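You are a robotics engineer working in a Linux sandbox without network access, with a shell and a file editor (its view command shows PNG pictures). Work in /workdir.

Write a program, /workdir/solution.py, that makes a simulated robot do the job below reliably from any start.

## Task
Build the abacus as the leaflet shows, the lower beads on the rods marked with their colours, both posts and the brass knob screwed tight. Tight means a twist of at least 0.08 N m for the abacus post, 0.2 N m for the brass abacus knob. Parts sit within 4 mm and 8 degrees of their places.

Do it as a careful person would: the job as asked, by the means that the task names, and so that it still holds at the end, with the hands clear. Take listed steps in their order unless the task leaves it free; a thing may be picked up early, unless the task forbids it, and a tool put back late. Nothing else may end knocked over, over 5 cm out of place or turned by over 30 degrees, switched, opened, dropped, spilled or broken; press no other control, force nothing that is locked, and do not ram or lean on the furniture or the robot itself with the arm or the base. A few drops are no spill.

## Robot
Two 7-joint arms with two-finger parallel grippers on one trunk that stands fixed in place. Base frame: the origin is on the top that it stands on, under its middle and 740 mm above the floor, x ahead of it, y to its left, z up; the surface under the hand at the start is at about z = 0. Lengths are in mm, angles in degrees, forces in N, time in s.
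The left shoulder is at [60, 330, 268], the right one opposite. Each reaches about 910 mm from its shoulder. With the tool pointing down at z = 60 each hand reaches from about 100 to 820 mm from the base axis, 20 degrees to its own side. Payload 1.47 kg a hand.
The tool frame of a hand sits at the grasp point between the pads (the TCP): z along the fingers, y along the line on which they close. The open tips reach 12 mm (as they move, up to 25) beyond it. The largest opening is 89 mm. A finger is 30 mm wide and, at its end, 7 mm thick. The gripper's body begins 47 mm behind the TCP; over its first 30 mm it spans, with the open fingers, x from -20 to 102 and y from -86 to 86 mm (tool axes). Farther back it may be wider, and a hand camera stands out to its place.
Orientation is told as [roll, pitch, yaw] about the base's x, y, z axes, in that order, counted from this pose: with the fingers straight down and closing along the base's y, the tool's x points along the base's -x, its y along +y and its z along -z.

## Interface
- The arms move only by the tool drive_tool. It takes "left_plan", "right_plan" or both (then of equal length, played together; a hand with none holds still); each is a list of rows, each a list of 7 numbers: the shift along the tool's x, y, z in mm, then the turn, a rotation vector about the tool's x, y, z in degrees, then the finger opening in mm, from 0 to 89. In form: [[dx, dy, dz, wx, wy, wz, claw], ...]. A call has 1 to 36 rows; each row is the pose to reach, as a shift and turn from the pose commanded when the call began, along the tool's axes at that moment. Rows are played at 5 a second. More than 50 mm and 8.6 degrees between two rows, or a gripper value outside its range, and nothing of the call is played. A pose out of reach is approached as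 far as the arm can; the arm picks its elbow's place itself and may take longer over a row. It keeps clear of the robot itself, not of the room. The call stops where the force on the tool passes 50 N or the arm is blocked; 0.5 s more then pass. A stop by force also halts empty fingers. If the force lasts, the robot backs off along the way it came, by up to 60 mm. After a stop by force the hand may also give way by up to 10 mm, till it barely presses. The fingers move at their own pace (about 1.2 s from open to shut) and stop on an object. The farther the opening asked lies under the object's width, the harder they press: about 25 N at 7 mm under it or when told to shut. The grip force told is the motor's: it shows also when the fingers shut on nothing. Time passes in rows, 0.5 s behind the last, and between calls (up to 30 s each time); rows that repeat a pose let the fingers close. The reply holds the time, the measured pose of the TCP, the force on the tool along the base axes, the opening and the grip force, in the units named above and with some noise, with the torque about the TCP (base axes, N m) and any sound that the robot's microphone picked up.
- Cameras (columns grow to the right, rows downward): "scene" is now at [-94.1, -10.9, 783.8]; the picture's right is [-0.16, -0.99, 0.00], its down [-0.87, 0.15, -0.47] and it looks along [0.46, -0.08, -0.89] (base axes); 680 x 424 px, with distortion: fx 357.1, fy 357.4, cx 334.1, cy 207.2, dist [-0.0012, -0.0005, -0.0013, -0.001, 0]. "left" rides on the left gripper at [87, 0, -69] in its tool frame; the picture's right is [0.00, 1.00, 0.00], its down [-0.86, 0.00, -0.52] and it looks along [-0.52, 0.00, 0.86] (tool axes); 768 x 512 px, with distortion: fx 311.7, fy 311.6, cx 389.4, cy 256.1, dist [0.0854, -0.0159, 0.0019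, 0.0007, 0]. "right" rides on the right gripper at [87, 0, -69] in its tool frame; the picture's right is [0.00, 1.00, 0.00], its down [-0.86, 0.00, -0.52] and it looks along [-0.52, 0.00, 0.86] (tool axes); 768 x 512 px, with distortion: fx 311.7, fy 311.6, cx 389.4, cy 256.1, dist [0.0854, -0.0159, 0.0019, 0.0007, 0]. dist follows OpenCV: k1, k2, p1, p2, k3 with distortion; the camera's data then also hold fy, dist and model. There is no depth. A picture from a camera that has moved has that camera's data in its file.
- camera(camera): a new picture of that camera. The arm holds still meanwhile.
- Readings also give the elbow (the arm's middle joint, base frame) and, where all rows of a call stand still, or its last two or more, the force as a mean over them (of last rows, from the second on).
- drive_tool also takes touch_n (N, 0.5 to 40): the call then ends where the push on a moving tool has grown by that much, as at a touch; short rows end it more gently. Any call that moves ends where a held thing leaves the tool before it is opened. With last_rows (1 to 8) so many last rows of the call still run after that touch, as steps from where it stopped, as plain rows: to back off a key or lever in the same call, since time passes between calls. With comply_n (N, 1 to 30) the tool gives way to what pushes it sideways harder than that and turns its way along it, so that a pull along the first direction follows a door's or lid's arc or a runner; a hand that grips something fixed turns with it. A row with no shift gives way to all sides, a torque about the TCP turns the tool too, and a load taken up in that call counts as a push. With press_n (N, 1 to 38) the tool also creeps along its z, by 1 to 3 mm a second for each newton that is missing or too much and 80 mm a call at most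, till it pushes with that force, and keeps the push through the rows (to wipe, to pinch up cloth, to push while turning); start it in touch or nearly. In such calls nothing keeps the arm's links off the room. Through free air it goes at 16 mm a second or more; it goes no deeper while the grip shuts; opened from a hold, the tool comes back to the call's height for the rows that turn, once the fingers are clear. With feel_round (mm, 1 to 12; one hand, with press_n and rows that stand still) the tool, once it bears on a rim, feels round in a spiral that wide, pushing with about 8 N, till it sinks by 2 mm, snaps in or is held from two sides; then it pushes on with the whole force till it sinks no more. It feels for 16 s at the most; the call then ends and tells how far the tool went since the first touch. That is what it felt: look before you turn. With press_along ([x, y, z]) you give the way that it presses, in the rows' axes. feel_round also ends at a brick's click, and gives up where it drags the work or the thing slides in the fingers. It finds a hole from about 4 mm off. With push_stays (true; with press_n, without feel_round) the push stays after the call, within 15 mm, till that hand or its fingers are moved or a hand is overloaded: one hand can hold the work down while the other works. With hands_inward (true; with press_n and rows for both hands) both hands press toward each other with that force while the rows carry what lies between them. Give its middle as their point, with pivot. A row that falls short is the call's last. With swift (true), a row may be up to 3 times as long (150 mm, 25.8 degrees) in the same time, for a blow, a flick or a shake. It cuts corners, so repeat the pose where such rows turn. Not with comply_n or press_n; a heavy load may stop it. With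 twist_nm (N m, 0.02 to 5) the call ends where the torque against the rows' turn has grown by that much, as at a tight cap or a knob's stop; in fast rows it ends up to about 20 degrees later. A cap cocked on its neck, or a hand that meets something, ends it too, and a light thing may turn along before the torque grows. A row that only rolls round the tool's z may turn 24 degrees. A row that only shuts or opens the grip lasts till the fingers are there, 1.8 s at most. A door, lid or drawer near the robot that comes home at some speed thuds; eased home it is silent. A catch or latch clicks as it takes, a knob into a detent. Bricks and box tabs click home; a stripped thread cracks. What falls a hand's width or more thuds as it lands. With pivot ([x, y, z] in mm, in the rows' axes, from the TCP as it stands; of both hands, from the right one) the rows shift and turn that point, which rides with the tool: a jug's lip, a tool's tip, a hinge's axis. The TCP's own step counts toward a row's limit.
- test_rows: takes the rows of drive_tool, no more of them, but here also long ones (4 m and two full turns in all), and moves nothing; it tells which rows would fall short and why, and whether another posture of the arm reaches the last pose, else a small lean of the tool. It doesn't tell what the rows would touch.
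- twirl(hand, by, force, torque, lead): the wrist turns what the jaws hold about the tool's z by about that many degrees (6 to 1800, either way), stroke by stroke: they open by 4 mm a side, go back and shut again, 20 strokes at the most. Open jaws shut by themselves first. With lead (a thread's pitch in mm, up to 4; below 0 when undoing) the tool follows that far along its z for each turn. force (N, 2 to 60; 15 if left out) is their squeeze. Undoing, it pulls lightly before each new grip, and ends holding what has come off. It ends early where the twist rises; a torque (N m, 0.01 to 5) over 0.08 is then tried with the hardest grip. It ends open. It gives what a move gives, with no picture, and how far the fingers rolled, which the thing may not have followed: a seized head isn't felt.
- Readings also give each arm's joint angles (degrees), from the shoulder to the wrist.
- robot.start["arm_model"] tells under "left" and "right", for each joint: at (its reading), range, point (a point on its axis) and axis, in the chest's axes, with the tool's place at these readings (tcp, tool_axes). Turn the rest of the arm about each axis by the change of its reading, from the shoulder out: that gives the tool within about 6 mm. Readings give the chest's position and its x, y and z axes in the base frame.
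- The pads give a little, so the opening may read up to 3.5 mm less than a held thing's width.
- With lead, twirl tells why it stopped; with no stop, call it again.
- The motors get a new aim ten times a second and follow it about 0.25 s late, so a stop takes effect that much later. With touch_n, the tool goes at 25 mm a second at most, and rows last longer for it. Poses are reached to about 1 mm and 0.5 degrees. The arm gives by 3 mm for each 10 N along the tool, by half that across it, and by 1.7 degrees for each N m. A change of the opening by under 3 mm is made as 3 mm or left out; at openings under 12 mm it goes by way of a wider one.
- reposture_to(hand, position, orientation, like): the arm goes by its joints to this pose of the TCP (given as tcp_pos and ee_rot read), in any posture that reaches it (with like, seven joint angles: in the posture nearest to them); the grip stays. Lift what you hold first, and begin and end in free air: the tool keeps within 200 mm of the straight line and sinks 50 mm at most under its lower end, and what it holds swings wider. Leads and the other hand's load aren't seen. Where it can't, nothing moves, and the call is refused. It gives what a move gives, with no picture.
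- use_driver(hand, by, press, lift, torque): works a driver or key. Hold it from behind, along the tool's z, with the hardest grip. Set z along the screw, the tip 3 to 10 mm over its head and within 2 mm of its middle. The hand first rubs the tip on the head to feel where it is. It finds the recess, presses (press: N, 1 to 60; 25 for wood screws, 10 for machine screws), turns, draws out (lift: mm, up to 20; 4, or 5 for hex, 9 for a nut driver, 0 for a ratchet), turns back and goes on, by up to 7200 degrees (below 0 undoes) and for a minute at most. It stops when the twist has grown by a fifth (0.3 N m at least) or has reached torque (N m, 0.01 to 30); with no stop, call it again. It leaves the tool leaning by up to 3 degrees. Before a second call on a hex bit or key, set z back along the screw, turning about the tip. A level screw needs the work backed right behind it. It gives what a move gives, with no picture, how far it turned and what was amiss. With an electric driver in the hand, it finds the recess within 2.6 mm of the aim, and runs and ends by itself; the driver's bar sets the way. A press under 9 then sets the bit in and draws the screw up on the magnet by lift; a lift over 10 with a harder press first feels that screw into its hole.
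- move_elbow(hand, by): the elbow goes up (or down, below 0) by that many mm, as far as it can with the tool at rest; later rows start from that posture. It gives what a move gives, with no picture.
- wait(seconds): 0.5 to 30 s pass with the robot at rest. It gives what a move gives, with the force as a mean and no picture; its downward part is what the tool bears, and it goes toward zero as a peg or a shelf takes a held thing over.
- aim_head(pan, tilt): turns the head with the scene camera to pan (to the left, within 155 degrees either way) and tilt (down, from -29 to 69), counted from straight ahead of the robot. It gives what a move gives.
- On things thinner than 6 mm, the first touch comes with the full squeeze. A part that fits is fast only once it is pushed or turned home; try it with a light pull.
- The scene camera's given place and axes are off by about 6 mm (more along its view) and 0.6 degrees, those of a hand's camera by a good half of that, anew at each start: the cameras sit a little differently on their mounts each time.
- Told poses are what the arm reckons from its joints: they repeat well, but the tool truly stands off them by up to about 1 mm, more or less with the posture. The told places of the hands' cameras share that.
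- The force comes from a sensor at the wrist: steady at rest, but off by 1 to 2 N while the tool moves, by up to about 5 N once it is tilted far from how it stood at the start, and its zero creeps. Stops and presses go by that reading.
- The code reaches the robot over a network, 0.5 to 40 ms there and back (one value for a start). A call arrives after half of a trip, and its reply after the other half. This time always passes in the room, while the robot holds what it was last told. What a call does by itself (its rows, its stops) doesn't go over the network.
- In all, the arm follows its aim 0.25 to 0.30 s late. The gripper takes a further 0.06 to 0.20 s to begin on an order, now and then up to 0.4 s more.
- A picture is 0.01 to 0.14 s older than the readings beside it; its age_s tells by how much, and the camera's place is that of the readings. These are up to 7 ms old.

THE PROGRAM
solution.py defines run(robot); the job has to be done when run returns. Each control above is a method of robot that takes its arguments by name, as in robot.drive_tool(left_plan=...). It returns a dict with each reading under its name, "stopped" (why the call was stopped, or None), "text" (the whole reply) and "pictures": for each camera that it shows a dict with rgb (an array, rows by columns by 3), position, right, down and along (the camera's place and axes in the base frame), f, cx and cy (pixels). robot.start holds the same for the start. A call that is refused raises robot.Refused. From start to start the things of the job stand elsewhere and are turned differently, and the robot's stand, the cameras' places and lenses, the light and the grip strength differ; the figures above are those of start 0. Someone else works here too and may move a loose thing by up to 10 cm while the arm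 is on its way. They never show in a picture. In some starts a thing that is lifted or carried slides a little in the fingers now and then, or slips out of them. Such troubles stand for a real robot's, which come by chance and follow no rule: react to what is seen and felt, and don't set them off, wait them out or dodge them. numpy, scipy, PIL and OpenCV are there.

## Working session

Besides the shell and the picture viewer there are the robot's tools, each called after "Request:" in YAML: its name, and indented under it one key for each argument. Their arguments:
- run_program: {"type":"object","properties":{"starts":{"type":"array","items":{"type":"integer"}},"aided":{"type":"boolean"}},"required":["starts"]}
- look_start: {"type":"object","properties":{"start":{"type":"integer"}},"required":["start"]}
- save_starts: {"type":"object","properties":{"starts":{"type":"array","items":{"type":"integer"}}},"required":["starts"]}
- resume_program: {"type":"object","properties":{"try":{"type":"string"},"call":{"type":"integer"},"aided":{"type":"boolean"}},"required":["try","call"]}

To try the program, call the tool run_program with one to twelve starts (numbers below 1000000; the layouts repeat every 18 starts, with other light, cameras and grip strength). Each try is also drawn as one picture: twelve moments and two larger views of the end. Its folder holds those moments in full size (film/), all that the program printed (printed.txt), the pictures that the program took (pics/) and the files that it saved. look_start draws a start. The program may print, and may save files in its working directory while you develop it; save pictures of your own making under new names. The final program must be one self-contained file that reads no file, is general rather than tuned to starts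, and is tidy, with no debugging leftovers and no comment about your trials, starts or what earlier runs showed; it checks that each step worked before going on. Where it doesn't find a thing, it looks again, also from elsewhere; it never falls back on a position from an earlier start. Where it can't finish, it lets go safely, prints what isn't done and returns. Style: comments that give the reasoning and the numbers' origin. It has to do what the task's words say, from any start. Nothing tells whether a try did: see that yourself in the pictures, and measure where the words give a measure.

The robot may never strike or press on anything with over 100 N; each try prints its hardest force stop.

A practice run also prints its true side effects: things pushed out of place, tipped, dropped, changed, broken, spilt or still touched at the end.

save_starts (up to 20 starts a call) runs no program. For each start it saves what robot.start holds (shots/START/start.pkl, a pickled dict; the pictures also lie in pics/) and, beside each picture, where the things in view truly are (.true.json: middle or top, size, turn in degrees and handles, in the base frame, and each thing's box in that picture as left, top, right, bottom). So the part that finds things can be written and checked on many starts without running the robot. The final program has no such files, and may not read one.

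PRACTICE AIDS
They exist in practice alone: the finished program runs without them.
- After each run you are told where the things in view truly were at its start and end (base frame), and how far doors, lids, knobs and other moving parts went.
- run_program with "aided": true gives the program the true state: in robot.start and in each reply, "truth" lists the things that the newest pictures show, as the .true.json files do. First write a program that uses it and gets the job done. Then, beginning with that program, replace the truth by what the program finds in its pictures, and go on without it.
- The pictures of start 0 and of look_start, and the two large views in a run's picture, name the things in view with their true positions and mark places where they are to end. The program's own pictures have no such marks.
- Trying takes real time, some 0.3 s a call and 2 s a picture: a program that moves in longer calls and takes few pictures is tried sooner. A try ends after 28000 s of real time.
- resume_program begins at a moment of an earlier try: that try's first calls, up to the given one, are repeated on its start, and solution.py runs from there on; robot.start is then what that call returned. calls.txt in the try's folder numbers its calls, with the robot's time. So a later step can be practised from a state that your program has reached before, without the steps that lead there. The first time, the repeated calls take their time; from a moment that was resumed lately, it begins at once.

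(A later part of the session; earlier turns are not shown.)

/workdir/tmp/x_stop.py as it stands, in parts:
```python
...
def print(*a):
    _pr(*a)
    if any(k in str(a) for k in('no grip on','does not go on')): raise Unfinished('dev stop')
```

Request:
run_program:
  starts: [100,101,102,103,104,105,106,107,108,109,110,111]

```text
start 100: the program ran to its end; ended at 1303 s after 744 calls; force stops 0; side effects: none; picture: runs/034_start100/film.png
truly, at the start (base frame, mm): toy abacus base middle [417.0, 26.0, 103.0], turned -85.0 degrees; green abacus bead middle [232.0, 293.0, 10.0], turned -24.0 degrees; green abacus bead middle [122.0, 125.0, 10.0], turned 169.0 degrees; green abacus bead middle [305.0, -366.0, 10.0], turned -146.0 degrees; green abacus bead middle [304.0, 252.0, 10.0], turned -34.0 degrees; yellow abacus bead middle [520.0, -91.0, 10.0], turned 60.0 degrees; yellow abacus bead middle [186.0, 141.0, 10.0], turned -23.0 degrees; yellow abacus bead middle [62.0, -207.0, 10.0], turned -19.0 degrees; blue abacus bead middle [420.0, 296.0, 10.0], turned -160.0 degrees; blue abacus bead middle [300.0, -288.0, 10.0], turned -156.0 degrees; blue abacus bead middle [443.0, 406.0, 10.0], turned 97.0 degrees; blue abacus bead middle [142.0, 228.0, 10.0], turned 179.0 degrees; red abacus bead middle [210.0, -83.0, 10.0], turned 105.0 degrees; red abacus bead middle [311.0, 1.0, 10.0], turned 8.0 degrees; red abacus bead middle [516.0, 138.0, 10.0], turned -129.0 degrees; white abacus beam middle [517.0, 338.0, 6.0], turned -100.0 degrees
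truly, at the end (base frame, mm): toy abacus base middle [416.0, 26.0, 103.0], turned -84.0 degrees; green abacus bead middle [412.0, 69.0, 102.0], turned -102.0 degrees; green abacus bead middle [412.0, 69.0, 62.0], turned 97.0 degrees; green abacus bead middle [412.0, 70.0, 82.0], turned -81.0 degrees; green abacus bead middle [412.0, 70.0, 42.0], turned -59.0 degrees; yellow abacus bead middle [416.0, 26.0, 62.0], turned 55.0 degrees; yellow abacus bead middle [416.0, 26.0, 42.0], turned -53.0 degrees; yellow abacus bead middle [416.0, 26.0, 102.0], turned -131.0 degrees; yellow abacus bead middle [416.0, 25.0, 82.0], turned -2.0 degrees; blue abacus bead middle [421.0, -18.0, 62.0], turned 102.0 degrees; blue abacus bead middle [421.0, -18.0, 42.0], turned -158.0 degrees; blue abacus bead middle [421.0, -18.0, 82.0], turned 26.0 degrees; blue abacus bead middle [421.0, -17.0, 102.0], turned 60.0 degrees; red abacus bead middle [416.0, 25.0, 152.0], turned 95.0 degrees; red abacus bead middle [384.0, 50.0, 29.0], turned -16.0 degrees; red abacus bead middle [412.0, 70.0, 152.0], turned 173.0 degrees
Trying again: stopped in row 4 (left hand): the held thing left the tool; the commanded pose is now the measured one
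Stopped: no red part is to be found within reach. Not mounted: red, rail, knob.

start 101: the program ran to its end; ended at 1190 s after 669 calls; force stops 0; side effects: none; picture: runs/034_start101/film.png
truly, at the start (base frame, mm): toy abacus base middle [410.0, -80.0, 103.0], turned -90.0 degrees; green abacus bead middle [545.0, 44.0, 10.0], turned -4.0 degrees; green abacus bead middle [535.0, 239.0, 10.0], turned -81.0 degrees; green abacus bead middle [321.0, -408.0, 10.0], turned 152.0 degrees; green abacus bead middle [327.0, -114.0, 10.0], turned 21.0 degrees; yellow abacus bead middle [507.0, -257.0, 10.0], turned -27.0 degrees; yellow abacus bead middle [473.0, -504.0, 10.0], turned 49.0 degrees; yellow abacus bead middle [183.0, -334.0, 10.0], turned -101.0 degrees; yellow abacus bead middle [174.0, 111.0, 10.0], turned 115.0 degrees; blue abacus bead middle [315.0, 70.0, 10.0], turned 128.0 degrees; blue abacus bead middle [227.0, -95.0, 10.0], turned -156.0 degrees; blue abacus bead middle [319.0, 264.0, 10.0], turned -106.0 degrees; blue abacus bead middle [469.0, 324.0, 10.0], turned -66.0 degrees; red abacus bead middle [242.0, 40.0, 10.0], turned -68.0 degrees; red abacus bead middle [371.0, 144.0, 10.0], turned 17.0 degrees; red abacus bead middle [547.0, 149.0, 10.0], turned 134.0 degrees
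truly, at the end (base frame, mm): toy abacus base middle [410.0, -80.0, 103.0], turned -90.0 degrees; green abacus bead middle [409.0, -36.0, 82.0], turned 73.0 degrees; green abacus bead middle [410.0, -36.0, 62.0], turned -129.0 degrees; green abacus bead middle [410.0, -36.0, 42.0], turned 101.0 degrees; green abacus bead middle [410.0, -36.0, 102.0], turned 39.0 degrees; yellow abacus bead middle [409.0, -80.0, 62.0], turned -69.0 degrees; yellow abacus bead middle [409.0, -80.0, 82.0], turned 42.0 degrees; yellow abacus bead middle [410.0, -80.0, 102.0], turned 9.0 degrees; yellow abacus bead middle [409.0, -80.0, 42.0], turned -177.0 degrees; blue abacus bead middle [410.0, -123.0, 62.0], turned 37.0 degrees; blue abacus bead middle [410.0, -123.0, 42.0], turned -141.0 degrees; blue abacus bead middle [410.0, -124.0, 82.0], turned 119.0 degrees; blue abacus bead middle [410.0, -124.0, 102.0], turned -119.0 degrees; red abacus bead middle [410.0, -80.0, 152.0], turned 19.0 degrees; red abacus bead middle [409.0, -36.0, 152.0], turned 33.0 degrees; red abacus bead middle [410.0, -125.0, 152.0], turned 46.0 degrees
Trying again: the fingers missed the green part
The abacus is built.

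start 102: the program ran to its end; ended at 1175 s after 677 calls; force stops 0; side effects: none; picture: runs/034_start102/film.png
truly, at the start (base frame, mm): toy abacus base middle [410.0, -80.0, 103.0], turned -90.0 degrees; green abacus bead middle [535.0, -139.0, 10.0], turned 175.0 degrees; green abacus bead middle [354.0, 202.0, 10.0], turned -17.0 degrees; green abacus bead middle [408.0, -404.0, 10.0], turned 106.0 degrees; green abacus bead middle [177.0, 263.0, 10.0], turned -91.0 degrees; yellow abacus bead middle [295.0, -155.0, 10.0], turned 4.0 degrees; yellow abacus bead middle [205.0, -427.0, 10.0], turned 81.0 degrees; yellow abacus bead middle [218.0, -173.0, 10.0], turned -172.0 degrees; yellow abacus bead middle [545.0, 166.0, 10.0], turned 82.0 degrees; blue abacus bead middle [429.0, 114.0, 10.0], turned 19.0 degrees; blue abacus bead middle [316.0, -310.0, 10.0], turned 63.0 degrees; blue abacus bead middle [170.0, 164.0, 10.0], turned 172.0 degrees; blue abacus bead middle [327.0, 49.0, 10.0], turned 21.0 degrees; red abacus bead middle [447.0, -237.0, 10.0], turned 169.0 degrees; red abacus bead middle [341.0, 292.0, 10.0], turned 41.0 degrees; red abacus bead middle [265.0, 309.0, 10.0], turned 98.0 degrees
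truly, at the end (base frame, mm): toy abacus base middle [409.0, -81.0, 103.0], turned -89.0 degrees; green abacus bead middle [408.0, -37.0, 82.0], turned -100.0 degrees; green abacus bead middle [408.0, -36.0, 42.0], turned -47.0 degrees; green abacus bead middle [408.0, -37.0, 62.0], turned 166.0 degrees; green abacus bead middle [408.0, -37.0, 102.0], turned -121.0 degrees; yellow abacus bead middle [408.0, -80.0, 42.0], turned 17.0 degrees; yellow abacus bead middle [409.0, -80.0, 102.0], turned 142.0 degrees; yellow abacus bead middle [409.0, -81.0, 62.0], turned 178.0 degrees; yellow abacus bead middle [409.0, -81.0, 82.0], turned 19.0 degrees; blue abacus bead middle [410.0, -125.0, 82.0], turned 2.0 degrees; blue abacus bead middle [410.0, -124.0, 62.0], turned -178.0 degrees; blue abacus bead middle [410.0, -124.0, 102.0], turned 74.0 degrees; blue abacus bead middle [410.0, -125.0, 42.0], turned -48.0 degrees; red abacus bead middle [408.0, -37.0, 152.0], turned -175.0 degrees; red abacus bead middle [410.0, -124.0, 152.0], turned -17.0 degrees; red abacus bead middle [409.0, -81.0, 152.0], turned 54.0 degrees
The abacus is built.

start 103: the program ran to its end; ended at 1317 s after 757 calls; force stops 0; side effects: none; picture: runs/034_start103/film.png
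truly, at the start (base frame, mm): toy abacus base middle [344.0, -90.0, 103.0], turned -80.0 degrees; green abacus bead middle [120.0, -180.0, 10.0], turned 81.0 degrees; green abacus bead middle [42.0, -125.0, 10.0], turned -60.0 degrees; green abacus bead middle [380.0, -302.0, 10.0], turned 179.0 degrees; green abacus bead middle [85.0, 30.0, 10.0], turned 123.0 degrees; yellow abacus bead middle [55.0, -247.0, 10.0], turned 58.0 degrees; yellow abacus bead middle [222.0, 187.0, 10.0], turned 13.0 degrees; blue abacus bead middle [147.0, 135.0, 10.0], turned -14.0 degrees; blue abacus bead middle [219.0, 311.0, 10.0], turned -133.0 degrees; blue abacus bead middle [242.0, -115.0, 10.0], turned -171.0 degrees; red abacus bead middle [170.0, -104.0, 10.0], turned -137.0 degrees; red abacus bead middle [38.0, 133.0, 10.0], turned 126.0 degrees; red abacus bead middle [150.0, 62.0, 10.0], turned 153.0 degrees; white abacus beam middle [369.0, 137.0, 6.0], turned 98.0 degrees; black abacus rail middle [287.0, -341.0, 7.0], turned -90.0 degrees; abacus post middle [370.0, -360.0, 94.0], turned -90.0 degrees
truly, at the end (base frame, mm): toy abacus base middle [342.0, -91.0, 103.0], turned -80.0 degrees; green abacus bead middle [335.0, -47.0, 82.0], turned 136.0 degrees; green abacus bead middle [335.0, -47.0, 62.0], turned 71.0 degrees; green abacus bead middle [335.0, -47.0, 42.0], turned 171.0 degrees; green abacus bead middle [335.0, -48.0, 102.0], turned -94.0 degrees; yellow abacus bead middle [342.0, -91.0, 82.0], turned -109.0 degrees; yellow abacus bead middle [342.0, -91.0, 102.0], turned 139.0 degrees; yellow abacus bead middle [342.0, -91.0, 62.0], turned 42.0 degrees; yellow abacus bead middle [342.0, -91.0, 42.0], turned 94.0 degrees; blue abacus bead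 middle [349.0, -134.0, 42.0], turned -73.0 degrees; blue abacus bead middle [350.0, -135.0, 102.0], turned -123.0 degrees; blue abacus bead middle [349.0, -134.0, 82.0], turned 99.0 degrees; blue abacus bead middle [349.0, -134.0, 62.0], turned -145.0 degrees; red abacus bead middle [342.0, -91.0, 152.0], turned 111.0 degrees; red abacus bead middle [349.0, -135.0, 152.0], turned 102.0 degrees; red abacus bead middle [335.0, -47.0, 152.0], turned 117.0 degrees
The abacus is built.

start 104: the program ran to its end; ended at 1118 s after 626 calls; force stops 0; side effects: none; picture: runs/034_start104/film.png
truly, at the start (base frame, mm): toy abacus base middle [425.0, -165.0, 103.0], turned -89.0 degrees; green abacus bead middle [436.0, 156.0, 10.0], turned 73.0 degrees; green abacus bead middle [532.0, -261.0, 10.0], turned 169.0 degrees; green abacus bead middle [242.0, -188.0, 10.0], turned 118.0 degrees; green abacus bead middle [314.0, -37.0, 10.0], turned -82.0 degrees; yellow abacus bead middle [257.0, -265.0, 10.0], turned 161.0 degrees; yellow abacus bead middle [237.0, -496.0, 10.0], turned -162.0 degrees; yellow abacus bead middle [415.0, -316.0, 10.0], turned -178.0 degrees; yellow abacus bead middle [501.0, 36.0, 10.0], turned -167.0 degrees; blue abacus bead middle [237.0, -103.0, 10.0], turned -92.0 degrees; blue abacus bead middle [306.0, -199.0, 10.0], turned -168.0 degrees; blue abacus bead middle [166.0, -25.0, 10.0], turned 74.0 degrees; blue abacus bead middle [67.0, 88.0, 10.0], turned -175.0 degrees; red abacus bead middle [227.0, 19.0, 10.0], turned 106.0 degrees; red abacus bead middle [409.0, 39.0, 10.0], turned -171.0 degrees; white abacus beam middle [305.0, 209.0, 6.0], turned 85.0 degrees
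truly, at the end (base frame, mm): toy abacus base middle [425.0, -165.0, 103.0], turned -88.0 degrees; green abacus bead middle [424.0, -122.0, 102.0], turned 53.0 degrees; green abacus bead middle [424.0, -121.0, 42.0], turned 175.0 degrees; green abacus bead middle [423.0, -120.0, 82.0], turned 60.0 degrees; green abacus bead middle [424.0, -121.0, 62.0], turned -175.0 degrees; yellow abacus bead middle [424.0, -165.0, 62.0], turned 169.0 degrees; yellow abacus bead middle [424.0, -165.0, 82.0], turned 168.0 degrees; yellow abacus bead middle [425.0, -166.0, 102.0], turned 129.0 degrees; yellow abacus bead middle [425.0, -165.0, 42.0], turned 151.0 degrees; blue abacus bead middle [426.0, -209.0, 62.0], turned 141.0 degrees; blue abacus bead middle [426.0, -209.0, 42.0], turned 129.0 degrees; blue abacus bead middle [426.0, -209.0, 82.0], turned -92.0 degrees; blue abacus bead middle [426.0, -208.0, 102.0], turned 156.0 degrees; red abacus bead middle [426.0, -210.0, 152.0], turned 91.0 degrees; red abacus bead middle [425.0, -165.0, 152.0], turned 107.0 degrees; red abacus bead middle [424.0, -121.0, 152.0], turned 174.0 degrees
The abacus is built.

start 105: the program ran to its end; ended at 1238 s after 705 calls; force stops 0; side effects: none; picture: runs/034_start105/film.png
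truly, at the start (base frame, mm): toy abacus base middle [388.0, -242.0, 103.0], turned 28.0 degrees; green abacus bead middle [403.0, -8.0, 10.0], turned 104.0 degrees; green abacus bead middle [327.0, -86.0, 10.0], turned 20.0 degrees; green abacus bead middle [451.0, -415.0, 10.0], turned -172.0 degrees; green abacus bead middle [348.0, 148.0, 10.0], turned 52.0 degrees; yellow abacus bead middle [230.0, -197.0, 10.0], turned -115.0 degrees; yellow abacus bead middle [221.0, -396.0, 10.0], turned 39.0 degrees; yellow abacus bead middle [401.0, -89.0, 10.0], turned 8.0 degrees; blue abacus bead middle [511.0, 178.0, 10.0], turned -18.0 degrees; blue abacus bead middle [431.0, -481.0, 10.0], turned 104.0 degrees; blue abacus bead middle [471.0, -17.0, 10.0], turned 11.0 degrees; blue abacus bead middle [229.0, -62.0, 10.0], turned 3.0 degrees; red abacus bead middle [238.0, -463.0, 10.0], turned -164.0 degrees; red abacus bead middle [255.0, 159.0, 10.0], turned -29.0 degrees; red abacus bead middle [335.0, 79.0, 10.0], turned 67.0 degrees; white abacus beam middle [443.0, 130.0, 6.0], turned -86.0 degrees
truly, at the end (base frame, mm): toy abacus base middle [388.0, -242.0, 103.0], turned 29.0 degrees; green abacus bead middle [350.0, -262.0, 42.0], turned 61.0 degrees; green abacus bead middle [350.0, -262.0, 82.0], turned -88.0 degrees; green abacus bead middle [350.0, -262.0, 62.0], turned 164.0 degrees; green abacus bead middle [350.0, -263.0, 102.0], turned 38.0 degrees; yellow abacus bead middle [388.0, -242.0, 82.0], turned -8.0 degrees; yellow abacus bead middle [389.0, -242.0, 62.0], turned -119.0 degrees; yellow abacus bead middle [388.0, -242.0, 102.0], turned 72.0 degrees; yellow abacus bead middle [388.0, -241.0, 42.0], turned -33.0 degrees; blue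 abacus bead middle [427.0, -220.0, 102.0], turned -50.0 degrees; blue abacus bead middle [426.0, -220.0, 62.0], turned 97.0 degrees; blue abacus bead middle [426.0, -220.0, 42.0], turned -47.0 degrees; blue abacus bead middle [427.0, -220.0, 82.0], turned -128.0 degrees; red abacus bead middle [428.0, -220.0, 152.0], turned 177.0 degrees; red abacus bead middle [388.0, -242.0, 152.0], turned -43.0 degrees; red abacus bead middle [350.0, -262.0, 152.0], turned 64.0 degrees
The abacus is built.

start 106: the program ran to its end; ended at 1160 s after 667 calls; force stops 0; side effects: none; picture: runs/034_start106/film.png
truly, at the start (base frame, mm): toy abacus base middle [416.0, -31.0, 103.0], turned 92.0 degrees; green abacus bead middle [317.0, 8.0, 10.0], turned -175.0 degrees; green abacus bead middle [528.0, 301.0, 10.0], turned 111.0 degrees; green abacus bead middle [312.0, 61.0, 10.0], turned 179.0 degrees; green abacus bead middle [226.0, 318.0, 10.0], turned -150.0 degrees; yellow abacus bead middle [566.0, -318.0, 10.0], turned -88.0 degrees; yellow abacus bead middle [309.0, -58.0, 10.0], turned 157.0 degrees; yellow abacus bead middle [542.0, -155.0, 10.0], turned 23.0 degrees; yellow abacus bead middle [371.0, 213.0, 10.0], turned -55.0 degrees; blue abacus bead middle [237.0, 193.0, 10.0], turned -34.0 degrees; blue abacus bead middle [527.0, 51.0, 10.0], turned -169.0 degrees; blue abacus bead middle [453.0, 169.0, 10.0], turned 28.0 degrees; blue abacus bead middle [257.0, 5.0, 10.0], turned -11.0 degrees; red abacus bead middle [239.0, -282.0, 10.0], turned 65.0 degrees; red abacus bead middle [155.0, 52.0, 10.0], turned -149.0 degrees; red abacus bead middle [353.0, 404.0, 10.0], turned 26.0 degrees
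truly, at the end (base frame, mm): toy abacus base middle [415.0, -31.0, 103.0], turned 91.0 degrees; green abacus bead middle [417.0, -75.0, 82.0], turned -127.0 degrees; green abacus bead middle [417.0, -75.0, 62.0], turned -5.0 degrees; green abacus bead middle [416.0, -75.0, 42.0], turned -162.0 degrees; green abacus bead middle [416.0, -75.0, 102.0], turned -146.0 degrees; yellow abacus bead middle [415.0, -31.0, 62.0], turned 3.0 degrees; yellow abacus bead middle [415.0, -31.0, 82.0], turned 148.0 degrees; yellow abacus bead middle [415.0, -31.0, 102.0], turned 117.0 degrees; yellow abacus bead middle [415.0, -31.0, 42.0], turned -47.0 degrees; blue abacus bead middle [414.0, 13.0, 102.0], turned -31.0 degrees; blue abacus bead middle [414.0, 13.0, 42.0], turned 165.0 degrees; blue abacus bead middle [414.0, 13.0, 62.0], turned -64.0 degrees; blue abacus bead middle [415.0, 13.0, 82.0], turned 68.0 degrees; red abacus bead middle [415.0, 13.0, 152.0], turned 111.0 degrees; red abacus bead middle [415.0, -30.0, 152.0], turned -177.0 degrees; red abacus bead middle [417.0, -75.0, 152.0], turned 27.0 degrees
The abacus is built.

start 107: the program ran to its end; ended at 1245 s after 699 calls; force stops 0; side effects: none; picture: runs/034_start107/film.png
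truly, at the start (base frame, mm): toy abacus base middle [423.0, 152.0, 103.0], turned -83.0 degrees; green abacus bead middle [265.0, 400.0, 10.0], turned 65.0 degrees; green abacus bead middle [180.0, 42.0, 10.0], turned 126.0 degrees; green abacus bead middle [537.0, -48.0, 10.0], turned -9.0 degrees; green abacus bead middle [311.0, 252.0, 10.0], turned -90.0 degrees; yellow abacus bead middle [315.0, -42.0, 10.0], turned -156.0 degrees; yellow abacus bead middle [110.0, -99.0, 10.0], turned -40.0 degrees; yellow abacus bead middle [303.0, 109.0, 10.0], turned -54.0 degrees; yellow abacus bead middle [345.0, 317.0, 10.0], turned 16.0 degrees; blue abacus bead middle [226.0, 118.0, 10.0], turned 162.0 degrees; blue abacus bead middle [543.0, 125.0, 10.0], turned 88.0 degrees; blue abacus bead middle [147.0, 238.0, 10.0], turned -112.0 degrees; red abacus bead middle [87.0, 14.0, 10.0], turned -14.0 degrees; red abacus bead middle [428.0, 573.0, 10.0], turned -157.0 degrees; white abacus beam middle [461.0, 404.0, 6.0], turned 44.0 degrees; black abacus rail middle [299.0, -306.0, 7.0], turned 38.0 degrees
truly, at the end (base frame, mm): toy abacus base middle [423.0, 152.0, 103.0], turned -83.0 degrees; green abacus bead middle [418.0, 196.0, 102.0], turned 106.0 degrees; green abacus bead middle [417.0, 196.0, 82.0], turned 98.0 degrees; green abacus bead middle [417.0, 196.0, 62.0], turned 4.0 degrees; green abacus bead middle [417.0, 196.0, 42.0], turned -103.0 degrees; yellow abacus bead middle [423.0, 152.0, 62.0], turned -53.0 degrees; yellow abacus bead middle [422.0, 152.0, 102.0], turned 22.0 degrees; yellow abacus bead middle [423.0, 152.0, 42.0], turned -36.0 degrees; yellow abacus bead middle [422.0, 152.0, 82.0], turned 53.0 degrees; blue abacus bead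 middle [428.0, 109.0, 42.0], turned -166.0 degrees; blue abacus bead middle [428.0, 108.0, 62.0], turned 115.0 degrees; blue abacus bead middle [427.0, 108.0, 102.0], turned -57.0 degrees; blue abacus bead middle [428.0, 109.0, 82.0], turned -39.0 degrees; red abacus bead middle [423.0, 152.0, 152.0], turned 7.0 degrees; red abacus bead middle [418.0, 195.0, 152.0], turned 122.0 degrees; red abacus bead middle [428.0, 109.0, 152.0], turned 145.0 degrees
Trying again: the fingers missed the blue part
The abacus is built.

start 108: the program ran to its end; ended at 1309 s after 739 calls; force stops 0; side effects: none; picture: runs/034_start108/film.png
truly, at the start (base frame, mm): toy abacus base middle [380.0, -98.0, 103.0], turned -90.0 degrees; green abacus bead middle [197.0, -161.0, 10.0], turned -179.0 degrees; green abacus bead middle [356.0, 79.0, 10.0], turned -21.0 degrees; green abacus bead middle [239.0, -105.0, 10.0], turned -108.0 degrees; green abacus bead middle [295.0, 263.0, 10.0], turned 117.0 degrees; yellow abacus bead middle [76.0, -198.0, 10.0], turned -72.0 degrees; yellow abacus bead middle [294.0, -21.0, 10.0], turned 100.0 degrees; yellow abacus bead middle [524.0, -153.0, 10.0], turned -136.0 degrees; yellow abacus bead middle [76.0, 222.0, 10.0], turned 172.0 degrees; blue abacus bead middle [104.0, 84.0, 10.0], turned -24.0 degrees; blue abacus bead middle [448.0, -451.0, 10.0], turned 137.0 degrees; blue abacus bead middle [213.0, 18.0, 10.0], turned -172.0 degrees; blue abacus bead middle [379.0, 256.0, 10.0], turned -140.0 degrees; red abacus bead middle [196.0, -386.0, 10.0], turned 123.0 degrees; red abacus bead middle [142.0, 184.0, 10.0], turned -100.0 degrees; red abacus bead middle [501.0, 28.0, 10.0], turned 97.0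 degrees
truly, at the end (base frame, mm): toy abacus base middle [380.0, -98.0, 103.0], turned -90.0 degrees; green abacus bead middle [380.0, -54.0, 102.0], turned -84.0 degrees; green abacus bead middle [380.0, -54.0, 42.0], turned -78.0 degrees; green abacus bead middle [381.0, -54.0, 62.0], turned -94.0 degrees; green abacus bead middle [380.0, -54.0, 82.0], turned 91.0 degrees; yellow abacus bead middle [380.0, -98.0, 82.0], turned -136.0 degrees; yellow abacus bead middle [381.0, -98.0, 42.0], turned 24.0 degrees; yellow abacus bead middle [381.0, -97.0, 62.0], turned -93.0 degrees; yellow abacus bead middle [380.0, -98.0, 102.0], turned -82.0 degrees; blue abacus bead middle [381.0, -141.0, 102.0], turned -87.0 degrees; blue abacus bead middle [380.0, -141.0, 82.0], turned -155.0 degrees; blue abacus bead middle [380.0, -141.0, 42.0], turned 98.0 degrees; blue abacus bead middle [380.0, -141.0, 62.0], turned -154.0 degrees; red abacus bead middle [381.0, -141.0, 152.0], turned -162.0 degrees; red abacus bead middle [381.0, -97.0, 152.0], turned -113.0 degrees; red abacus bead middle [380.0, -54.0, 152.0], turned 66.0 degrees
The abacus is built.

start 109: the program ran to its end; ended at 1121 s after 648 calls; force stops 0; side effects: none; picture: runs/034_start109/film.png
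truly, at the start (base frame, mm): toy abacus base middle [470.0, -23.0, 103.0], turned -126.0 degrees; green abacus bead middle [414.0, 376.0, 10.0], turned 80.0 degrees; green abacus bead middle [197.0, 304.0, 10.0], turned -71.0 degrees; green abacus bead middle [506.0, -197.0, 10.0], turned 125.0 degrees; green abacus bead middle [299.0, -19.0, 10.0], turned -76.0 degrees; yellow abacus bead middle [264.0, -252.0, 10.0], turned 58.0 degrees; yellow abacus bead middle [189.0, -321.0, 10.0], turned -83.0 degrees; yellow abacus bead middle [170.0, 0.0, 10.0], turned -175.0 degrees; yellow abacus bead middle [273.0, 375.0, 10.0], turned 38.0 degrees; blue abacus bead middle [206.0, 142.0, 10.0], turned -86.0 degrees; blue abacus bead middle [412.0, -226.0, 10.0], turned 98.0 degrees; blue abacus bead middle [480.0, 184.0, 10.0], turned -131.0 degrees; blue abacus bead middle [326.0, 154.0, 10.0], turned -69.0 degrees; red abacus bead middle [287.0, -369.0, 10.0], turned 18.0 degrees; red abacus bead middle [389.0, 314.0, 10.0], turned 79.0 degrees; red abacus bead middle [240.0, 241.0, 10.0], turned 63.0 degrees
truly, at the end (base frame, mm): toy abacus base middle [469.0, -23.0, 103.0], turned -126.0 degrees; green abacus bead middle [495.0, 13.0, 82.0], turned 117.0 degrees; green abacus bead middle [495.0, 13.0, 102.0], turned -62.0 degrees; green abacus bead middle [495.0, 13.0, 42.0], turned 94.0 degrees; green abacus bead middle [495.0, 13.0, 62.0], turned 6.0 degrees; yellow abacus bead middle [470.0, -22.0, 62.0], turned -148.0 degrees; yellow abacus bead middle [469.0, -22.0, 102.0], turned 17.0 degrees; yellow abacus bead middle [469.0, -23.0, 42.0], turned 164.0 degrees; yellow abacus bead middle [469.0, -23.0, 82.0], turned 115.0 degrees; blue abacus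 bead middle [443.0, -58.0, 82.0], turned -119.0 degrees; blue abacus bead middle [444.0, -58.0, 42.0], turned 88.0 degrees; blue abacus bead middle [444.0, -58.0, 62.0], turned -91.0 degrees; blue abacus bead middle [444.0, -59.0, 102.0], turned 16.0 degrees; red abacus bead middle [443.0, -59.0, 152.0], turned -155.0 degrees; red abacus bead middle [495.0, 12.0, 152.0], turned 130.0 degrees; red abacus bead middle [469.0, -23.0, 152.0], turned 53.0 degrees
The abacus is built.

start 110: the program ran to its end; ended at 1313 s after 745 calls; force stops 0; side effects: none; picture: runs/034_start110/film.png
truly, at the start (base frame, mm): toy abacus base middle [413.0, -141.0, 103.0], turned 97.0 degrees; green abacus bead middle [-32.0, 118.0, 10.0], turned 83.0 degrees; green abacus bead middle [178.0, 119.0, 10.0], turned -96.0 degrees; green abacus bead middle [302.0, -429.0, 10.0], turned 109.0 degrees; green abacus bead middle [291.0, 65.0, 10.0], turned -143.0 degrees; yellow abacus bead middle [260.0, -172.0, 10.0], turned -118.0 degrees; yellow abacus bead middle [296.0, -53.0, 10.0], turned -43.0 degrees; yellow abacus bead middle [173.0, -17.0, 10.0], turned -44.0 degrees; blue abacus bead middle [331.0, 133.0, 10.0], turned 73.0 degrees; blue abacus bead middle [281.0, -266.0, 10.0], turned -9.0 degrees; blue abacus bead middle [104.0, 230.0, 10.0], turned 96.0 degrees; blue abacus bead middle [278.0, 314.0, 10.0], turned 70.0 degrees; red abacus bead middle [220.0, -439.0, 10.0], turned -114.0 degrees; red abacus bead middle [62.0, -64.0, 10.0], turned 170.0 degrees; red abacus bead middle [402.0, 98.0, 10.0], turned -93.0 degrees; white abacus beam middle [483.0, 197.0, 6.0], turned -167.0 degrees
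truly, at the end (base frame, mm): toy abacus base middle [413.0, -140.0, 103.0], turned 96.0 degrees; green abacus bead middle [418.0, -184.0, 102.0], turned -173.0 degrees; green abacus bead middle [418.0, -184.0, 82.0], turned -93.0 degrees; green abacus bead middle [418.0, -184.0, 62.0], turned -146.0 degrees; green abacus bead middle [418.0, -184.0, 42.0], turned 178.0 degrees; yellow abacus bead middle [413.0, -140.0, 102.0], turned -19.0 degrees; yellow abacus bead middle [413.0, -140.0, 42.0], turned -82.0 degrees; yellow abacus bead middle [412.0, -140.0, 62.0], turned -13.0 degrees; yellow abacus bead middle [412.0, -140.0, 82.0], turned 39.0 degrees; blue abacus bead middle [408.0, -97.0, 42.0], turned 45.0 degrees; blue abacus bead middle [408.0, -96.0, 62.0], turned 60.0 degrees; blue abacus bead middle [408.0, -96.0, 102.0], turned 179.0 degrees; blue abacus bead middle [409.0, -97.0, 82.0], turned 6.0 degrees; red abacus bead middle [413.0, -140.0, 152.0], turned -60.0 degrees; red abacus bead middle [408.0, -96.0, 152.0], turned 97.0 degrees; red abacus bead middle [418.0, -184.0, 152.0], turned -102.0 degrees
The abacus is built.

start 111: the program ran to its end; ended at 1167 s after 665 calls; force stops 0; side effects: none; picture: runs/034_start111/film.png
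truly, at the start (base frame, mm): toy abacus base middle [398.0, -176.0, 103.0], turned 6.0 degrees; green abacus bead middle [396.0, 116.0, 10.0], turned -138.0 degrees; green abacus bead middle [159.0, -151.0, 10.0], turned 68.0 degrees; green abacus bead middle [346.0, -42.0, 10.0], turned -144.0 degrees; yellow abacus bead middle [371.0, -323.0, 10.0], turned -36.0 degrees; yellow abacus bead middle [292.0, -304.0, 10.0], turned 25.0 degrees; yellow abacus bead middle [234.0, -241.0, 10.0], turned 155.0 degrees; yellow abacus bead middle [194.0, -6.0, 10.0], turned 64.0 degrees; blue abacus bead middle [484.0, -23.0, 10.0], turned 124.0 degrees; blue abacus bead middle [223.0, -319.0, 10.0], turned 127.0 degrees; blue abacus bead middle [232.0, -169.0, 10.0], turned 60.0 degrees; blue abacus bead middle [353.0, 17.0, 10.0], turned 175.0 degrees; red abacus bead middle [334.0, -423.0, 10.0], turned -160.0 degrees; red abacus bead middle [121.0, 44.0, 10.0], turned -162.0 degrees; red abacus bead middle [320.0, 220.0, 10.0], turned -168.0 degrees; white abacus beam middle [493.0, 142.0, 6.0], turned 83.0 degrees
truly, at the end (base frame, mm): toy abacus base middle [398.0, -177.0, 103.0], turned 5.0 degrees; green abacus bead middle [355.0, -181.0, 82.0], turned 171.0 degrees; green abacus bead middle [354.0, -181.0, 62.0], turned 40.0 degrees; green abacus bead middle [355.0, -181.0, 102.0], turned -153.0 degrees; green abacus bead middle [354.0, -181.0, 42.0], turned 146.0 degrees; yellow abacus bead middle [398.0, -177.0, 82.0], turned 19.0 degrees; yellow abacus bead middle [398.0, -177.0, 62.0], turned 87.0 degrees; yellow abacus bead middle [398.0, -177.0, 102.0], turned 121.0 degrees; yellow abacus bead middle [398.0, -177.0, 42.0], turned 39.0 degrees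; blue abacus bead middle [442.0, -173.0, 42.0], turned 160.0 degrees; blue abacus bead middle [442.0, -172.0, 102.0], turned 89.0 degrees; blue abacus bead middle [442.0, -173.0, 62.0], turned 29.0 degrees; blue abacus bead middle [442.0, -173.0, 82.0], turned 147.0 degrees; red abacus bead middle [354.0, -180.0, 152.0], turned -85.0 degrees; red abacus bead middle [442.0, -172.0, 152.0], turned 38.0 degrees; red abacus bead middle [398.0, -176.0, 152.0], turned 168.0 degrees
The abacus is built.
```

View /workdir/runs/034_start100/film.png

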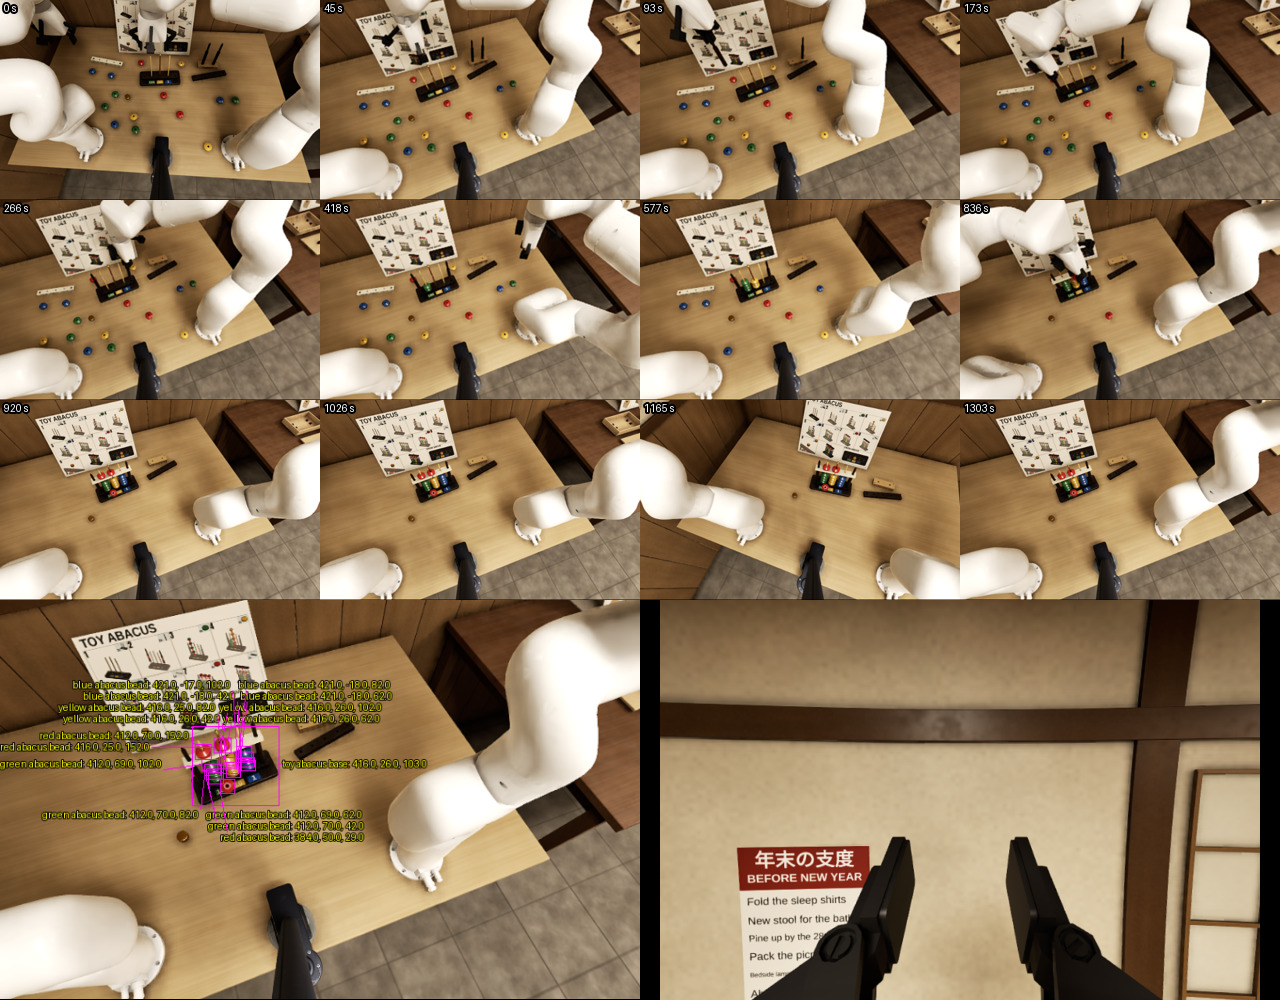

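```bash
cd /workdir; cp solution.py tmp/final_034.py; ls runs/034_start100; ls runs/034_start100/pics | tail -70 | grep png | tr '\n' ' '; grep -n "left the tool" -B12 -A60 runs/034_start100/calls.txt | cut -c1-170 | head -120
```

```text
calls.txt
film
film.png
pics
printed.txt
solution.py
672_right.png 675_right.png 678_right.png 682_left.png 686_left.png 689_left.png 693_right.png 696_right.png 699_right.png 704_left.png 707_left.png 710_left.png 717_right.png 720_right.png 723_right.png 728_scene.png 731_scene.png 735_left.png 738_left.png 741_left.png 745_right.png 748_right.png 751_right.png 755_left.png 758_left.png 762_left.png 766_right.png 769_right.png 772_right.png 777_left.png 780_left.png 783_left.png 789_right.png 792_right.png 796_right.png 
```

```bash
cd /workdir; awk '$2>860 && $2<960' runs/034_start100/calls.txt | cut -c1-200 | head -70; head -3 runs/034_start100/calls.txt
```

```text
511 861.9 s drive_tool
512 863.8 s drive_tool
513 864.9 s wait
514 864.9 s camera
515 866.2 s drive_tool
516 867.2 s drive_tool
517 871.1 s drive_tool
518 872.3 s drive_tool
519 873.6 s drive_tool
520 874.6 s wait
521 874.6 s camera
522 875.9 s drive_tool
523 878.4 s drive_tool
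524 879.4 s wait
525 879.4 s camera
526 884.1 s drive_tool
527 885.8 s drive_tool
528 886.8 s wait
529 886.9 s camera
530 889.3 s test_rows
531 892.4 s drive_tool
532 893.8 s drive_tool
533 895.7 s drive_tool
534 897.6 s drive_tool
535 898.6 s wait
536 898.6 s camera
537 900.1 s drive_tool
538 901.1 s drive_tool
539 905.0 s drive_tool
540 906.1 s drive_tool
541 907.5 s drive_tool
542 908.5 s wait
543 908.5 s camera
544 911.2 s reposture_to
545 914.3 s reposture_to
546 915.8 s aim_head
547 916.8 s wait
548 916.8 s camera
549 919.3 s aim_head
550 920.3 s wait
551 920.3 s camera
552 923.7 s reposture_to
553 926.8 s reposture_to
554 927.8 s wait
555 927.8 s camera
556 931.9 s reposture_to
557 932.9 s wait
558 932.9 s camera
559 938.0 s reposture_to
560 939.0 s wait
561 939.0 s camera
562 944.5 s reposture_to
563 947.7 s reposture_to
564 948.7 s wait
565 948.7 s camera
566 952.9 s reposture_to
567 953.9 s wait
568 953.9 s camera
569 959.2 s reposture_to
1 3.8 s reposture_to
2 7.1 s reposture_to
3 8.3 s aim_head
```

```bash
cd /workdir; ls runs/034_start100/pics | grep png | awk -F_ '$1>520 && $1<600' | tr '\n' ' '; python3 - <<'E'
import cv2,glob,numpy as np
fs=[f for f in sorted(glob.glob('runs/034_start100/pics/*.png')) if 528<=int(f.split('/')[-1][:3])<=590]
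print(fs)
E
```

```text
521_left.png 529_left.png 533_left.png 537_left.png 546_left.png 550_left.png 554_left.png 561_left.png 568_left.png 572_left.png 577_left.png 584_left.png 591_left.png 596_scene.png 599_scene.png ['runs/034_start100/pics/529_left.png', 'runs/034_start100/pics/533_left.png', 'runs/034_start100/pics/537_left.png', 'runs/034_start100/pics/546_left.png', 'runs/034_start100/pics/550_left.png', 'runs/034_start100/pics/554_left.png', 'runs/034_start100/pics/561_left.png', 'runs/034_start100/pics/568_left.png', 'runs/034_start100/pics/572_left.png', 'runs/034_start100/pics/577_left.png', 'runs/034_start100/pics/584_left.png']
```

```bash
cd /workdir; python3 - <<'E'
import cv2,numpy as np
ims=[cv2.imread(f'runs/034_start100/pics/{n}_left.png') for n in (568,577,584,591)]
cv2.imwrite('tmp/o.png',np.vstack([np.hstack(ims[:2]),np.hstack(ims[2:])]))
E
cat runs/034_start100/pics/584_left.json | head -50 | tr -d '\n ' ; echo; cat runs/034_start100/pics/591_left.json | tr -d '\n '
```

```text
{"position":[423.3,-60.1,336.1],"right":[-0.996,-0.0889,-0.006],"down":[-0.0792,0.8518,0.5179],"along":[-0.0409,0.5163,-0.8555],"f":311.7,"cx":389.4,"cy":256.1,"fy":311.6,"dist":[0.0854,-0.0159,0.0019,0.0007,0],"model":"radial","age_s":0.02}
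{"position":[423.4,-60.1,335.6],"right":[-0.9961,-0.089,-0.0009],"down":[-0.0766,0.8514,0.5188],"along":[-0.0454,0.5169,-0.8549],"f":311.7,"cx":389.4,"cy":256.1,"fy":311.6,"dist":[0.0854,-0.0159,0.0019,0.0007,0],"model":"radial","age_s":0.045}
```

View /workdir/tmp/o.png

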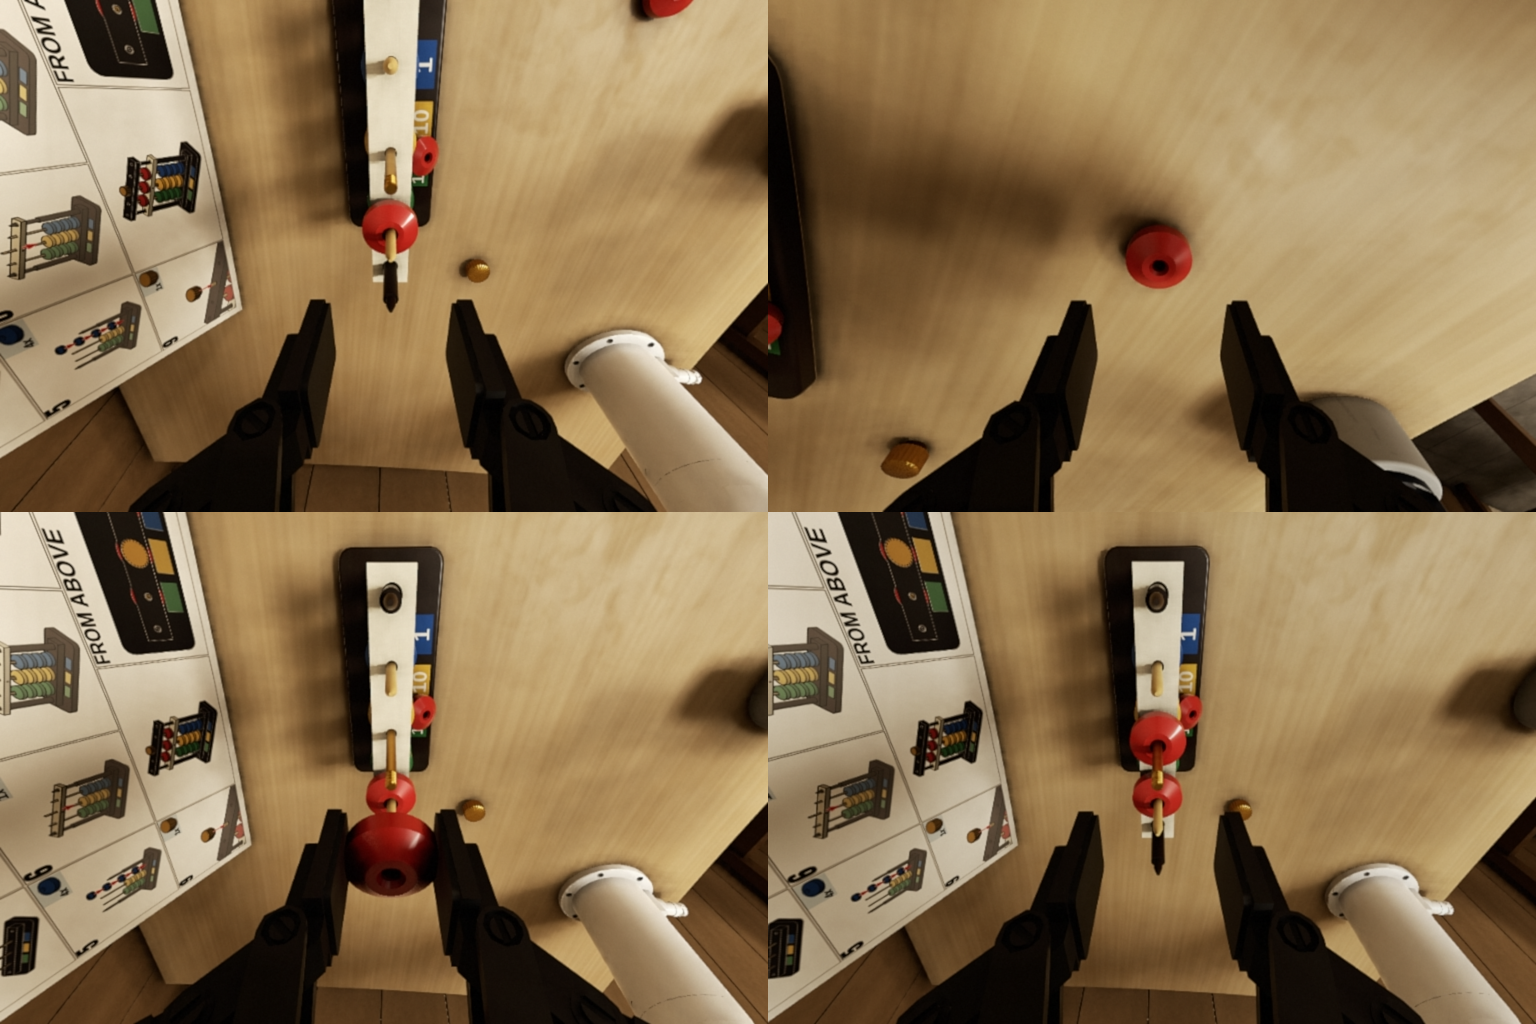

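```bash
cd /workdir; cat tmp/dv.py; cat tmp/t88.py | head -40; ls runs/034_start100/pics | grep png | head -14 | tr '\n' ' '; ls runs/034_start100/pics | grep png | awk -F_ '$1>590' | tr '\n' ' '
```

```text
import pickle,sys,glob,os,time
for f in ('a_geom','b_vision','b2_parts','c_arm','c2_bench','d_hand','e_job'):
    if os.path.exists(f'/workdir/src/{f}.py'): exec(compile(open(f'/workdir/src/{f}.py').read(),f'/workdir/src/{f}.py','exec'))
np.set_printoptions(suppress=True,precision=2,linewidth=160)
S0=pickle.load(open('/workdir/shots/0/start.pkl','rb'))
CH={h:Chain(S0['arm_model'][h],np.array(S0['chest position'])) for h in('left','right')}
def toolpose(r,h): return Pose(r[h+'_tcp_pos'],Rotation.from_euler('xyz',r[h+'_ee_rot'],degrees=True).as_matrix()@DOWN)
def load(f,table=NEAR_TABLE,mount=None):
    d=pickle.load(open(f,'rb')); r=d['read']
    if 'png' in d['pic']: d['pic']['rgb']=cv2.imdecode(d['pic']['png'],1)
    B=[]; pose=None; err=12.; tool=None
    if 'mount' in d and mount is None and d['mount'] is not None: mount=Pose(*d['mount']); 
    if 'table' in d: table=(Pose(*d['table'][0]),d['table'][1])
    for h in CH:
        t=toolpose(r,h); own=np.linalg.norm(np.array(d['pic']['position'])-t.p)<130
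        hb=hand_balls(r[h+'_finger_gap'])
        if own: hb=hb[:-len(HAND_BALLS)]; pose=t@(mount or MOUNT); err=.5 if mount else 6.; tool=t
        c,rad=CH[h].balls(r[h+'_joint angles'],np.zeros((0,4))); B+= [np.c_[c[0],rad],t.carry(hb)]
    B=np.vstack(B)+[0,0,0,1.5]
    v=View(d['pic'],table,B,pose,d.get('error',err)); v.rgb=d['pic']['rgb'].astype(np.float32); v.tool=tool; v.d=d
    return v
COL={'red':(0,0,255),'green':(0,200,0),'blue':(255,60,0),'yellow':(0,230,255),'white':(255,255,255),'dark':(0,0,0),'table':(110,130,140)}
def classes(v):
    im=sum(v.tones[k][...,None]*np.array(c) for k,c in COL.items()); im=im*(v.free[...,None])+(1-v.free[...,None])*(im*.5+np.array([100,0,100]))
    return im.clip(0,255).astype(np.uint8)
def bgr(v,g=.7): return (255*(v.rgb[:,:,::-1]/255)**g).astype(np.uint8).copy()
def draw(im,v,pieces,pose,col=(255,0,255),s=1,o=(0,0)):
    for vert,t in pieces:
        _,px,n=v.outline(vert,pose)
        for p in px: cv2.circle(im,(int(round((p[0]-o[0]+.5)*s-.5)),int(round((p[1]-o[1]+.5)*s-.5))),0 if s<2 else 1,col,-1)
def sheet(ims,out,cols=2,size=(768,512)):
    ims=[cv2.resize(i,size) if i.shape[1::-1]!=size else i for i in ims]
    while len(ims)%cols: ims.append(ims[0]*0)
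    cv2.imwrite(out,np.vstack([np.hstack(ims[j:j+cols]) for j in range(0,len(ims),cols)]))
LOG=[]
exec(open('tmp/raw.py').read())
def s(p): return f"{p.attitude} t{p.pose.tilt:.0f} dir{p.level.yaw:.0f} {p.level.p.round(0)} ev{p.evidence:.2f}"
def seq(d,kind,ns,c,lost=None):
    target=None
    for n in ns:
        v=load(f'{d}/p{n:03d}.pkl'); b=bench_of(v.d); b.lost={lost or kind}; t=time.time()
        r=b.detect(v,[kind],np.array(c),(190,190),target); near=[p for p in r if norm(p.level.p[:2]-c)<40]
        target=near[0] if near else target
        print(d[5:],n,[s(p) for p in near],len(r)-len(near),f'{time.time()-t:.1f}s',flush=True)

seq('runs/032_start5','fallen',(31,32),(359,-364),'post')







000_left.png 000_right.png 000_scene.png 006_scene.png 009_scene.png 014_left.png 017_left.png 021_left.png 024_left.png 032_right.png 036_right.png 039_right.png 043_right.png 048_right.png 591_left.png 596_scene.png 599_scene.png 603_left.png 606_left.png 609_left.png 613_right.png 616_right.png 619_right.png 624_left.png 627_left.png 630_left.png 634_right.png 637_right.png 640_right.png 645_left.png 649_left.png 655_scene.png 658_scene.png 662_left.png 665_left.png 668_left.png 672_right.png 675_right.png 678_right.png 682_left.png 686_left.png 689_left.png 693_right.png 696_right.png 699_right.png 704_left.png 707_left.png 710_left.png 717_right.png 720_right.png 723_right.png 728_scene.png 731_scene.png 735_left.png 738_left.png 741_left.png 745_right.png 748_right.png 751_right.png 755_left.png 758_left.png 762_left.png 766_right.png 769_right.png 772_right.png 777_left.png 780_left.png 783_left.png 789_right.png 792_right.png 796_right.png 
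```

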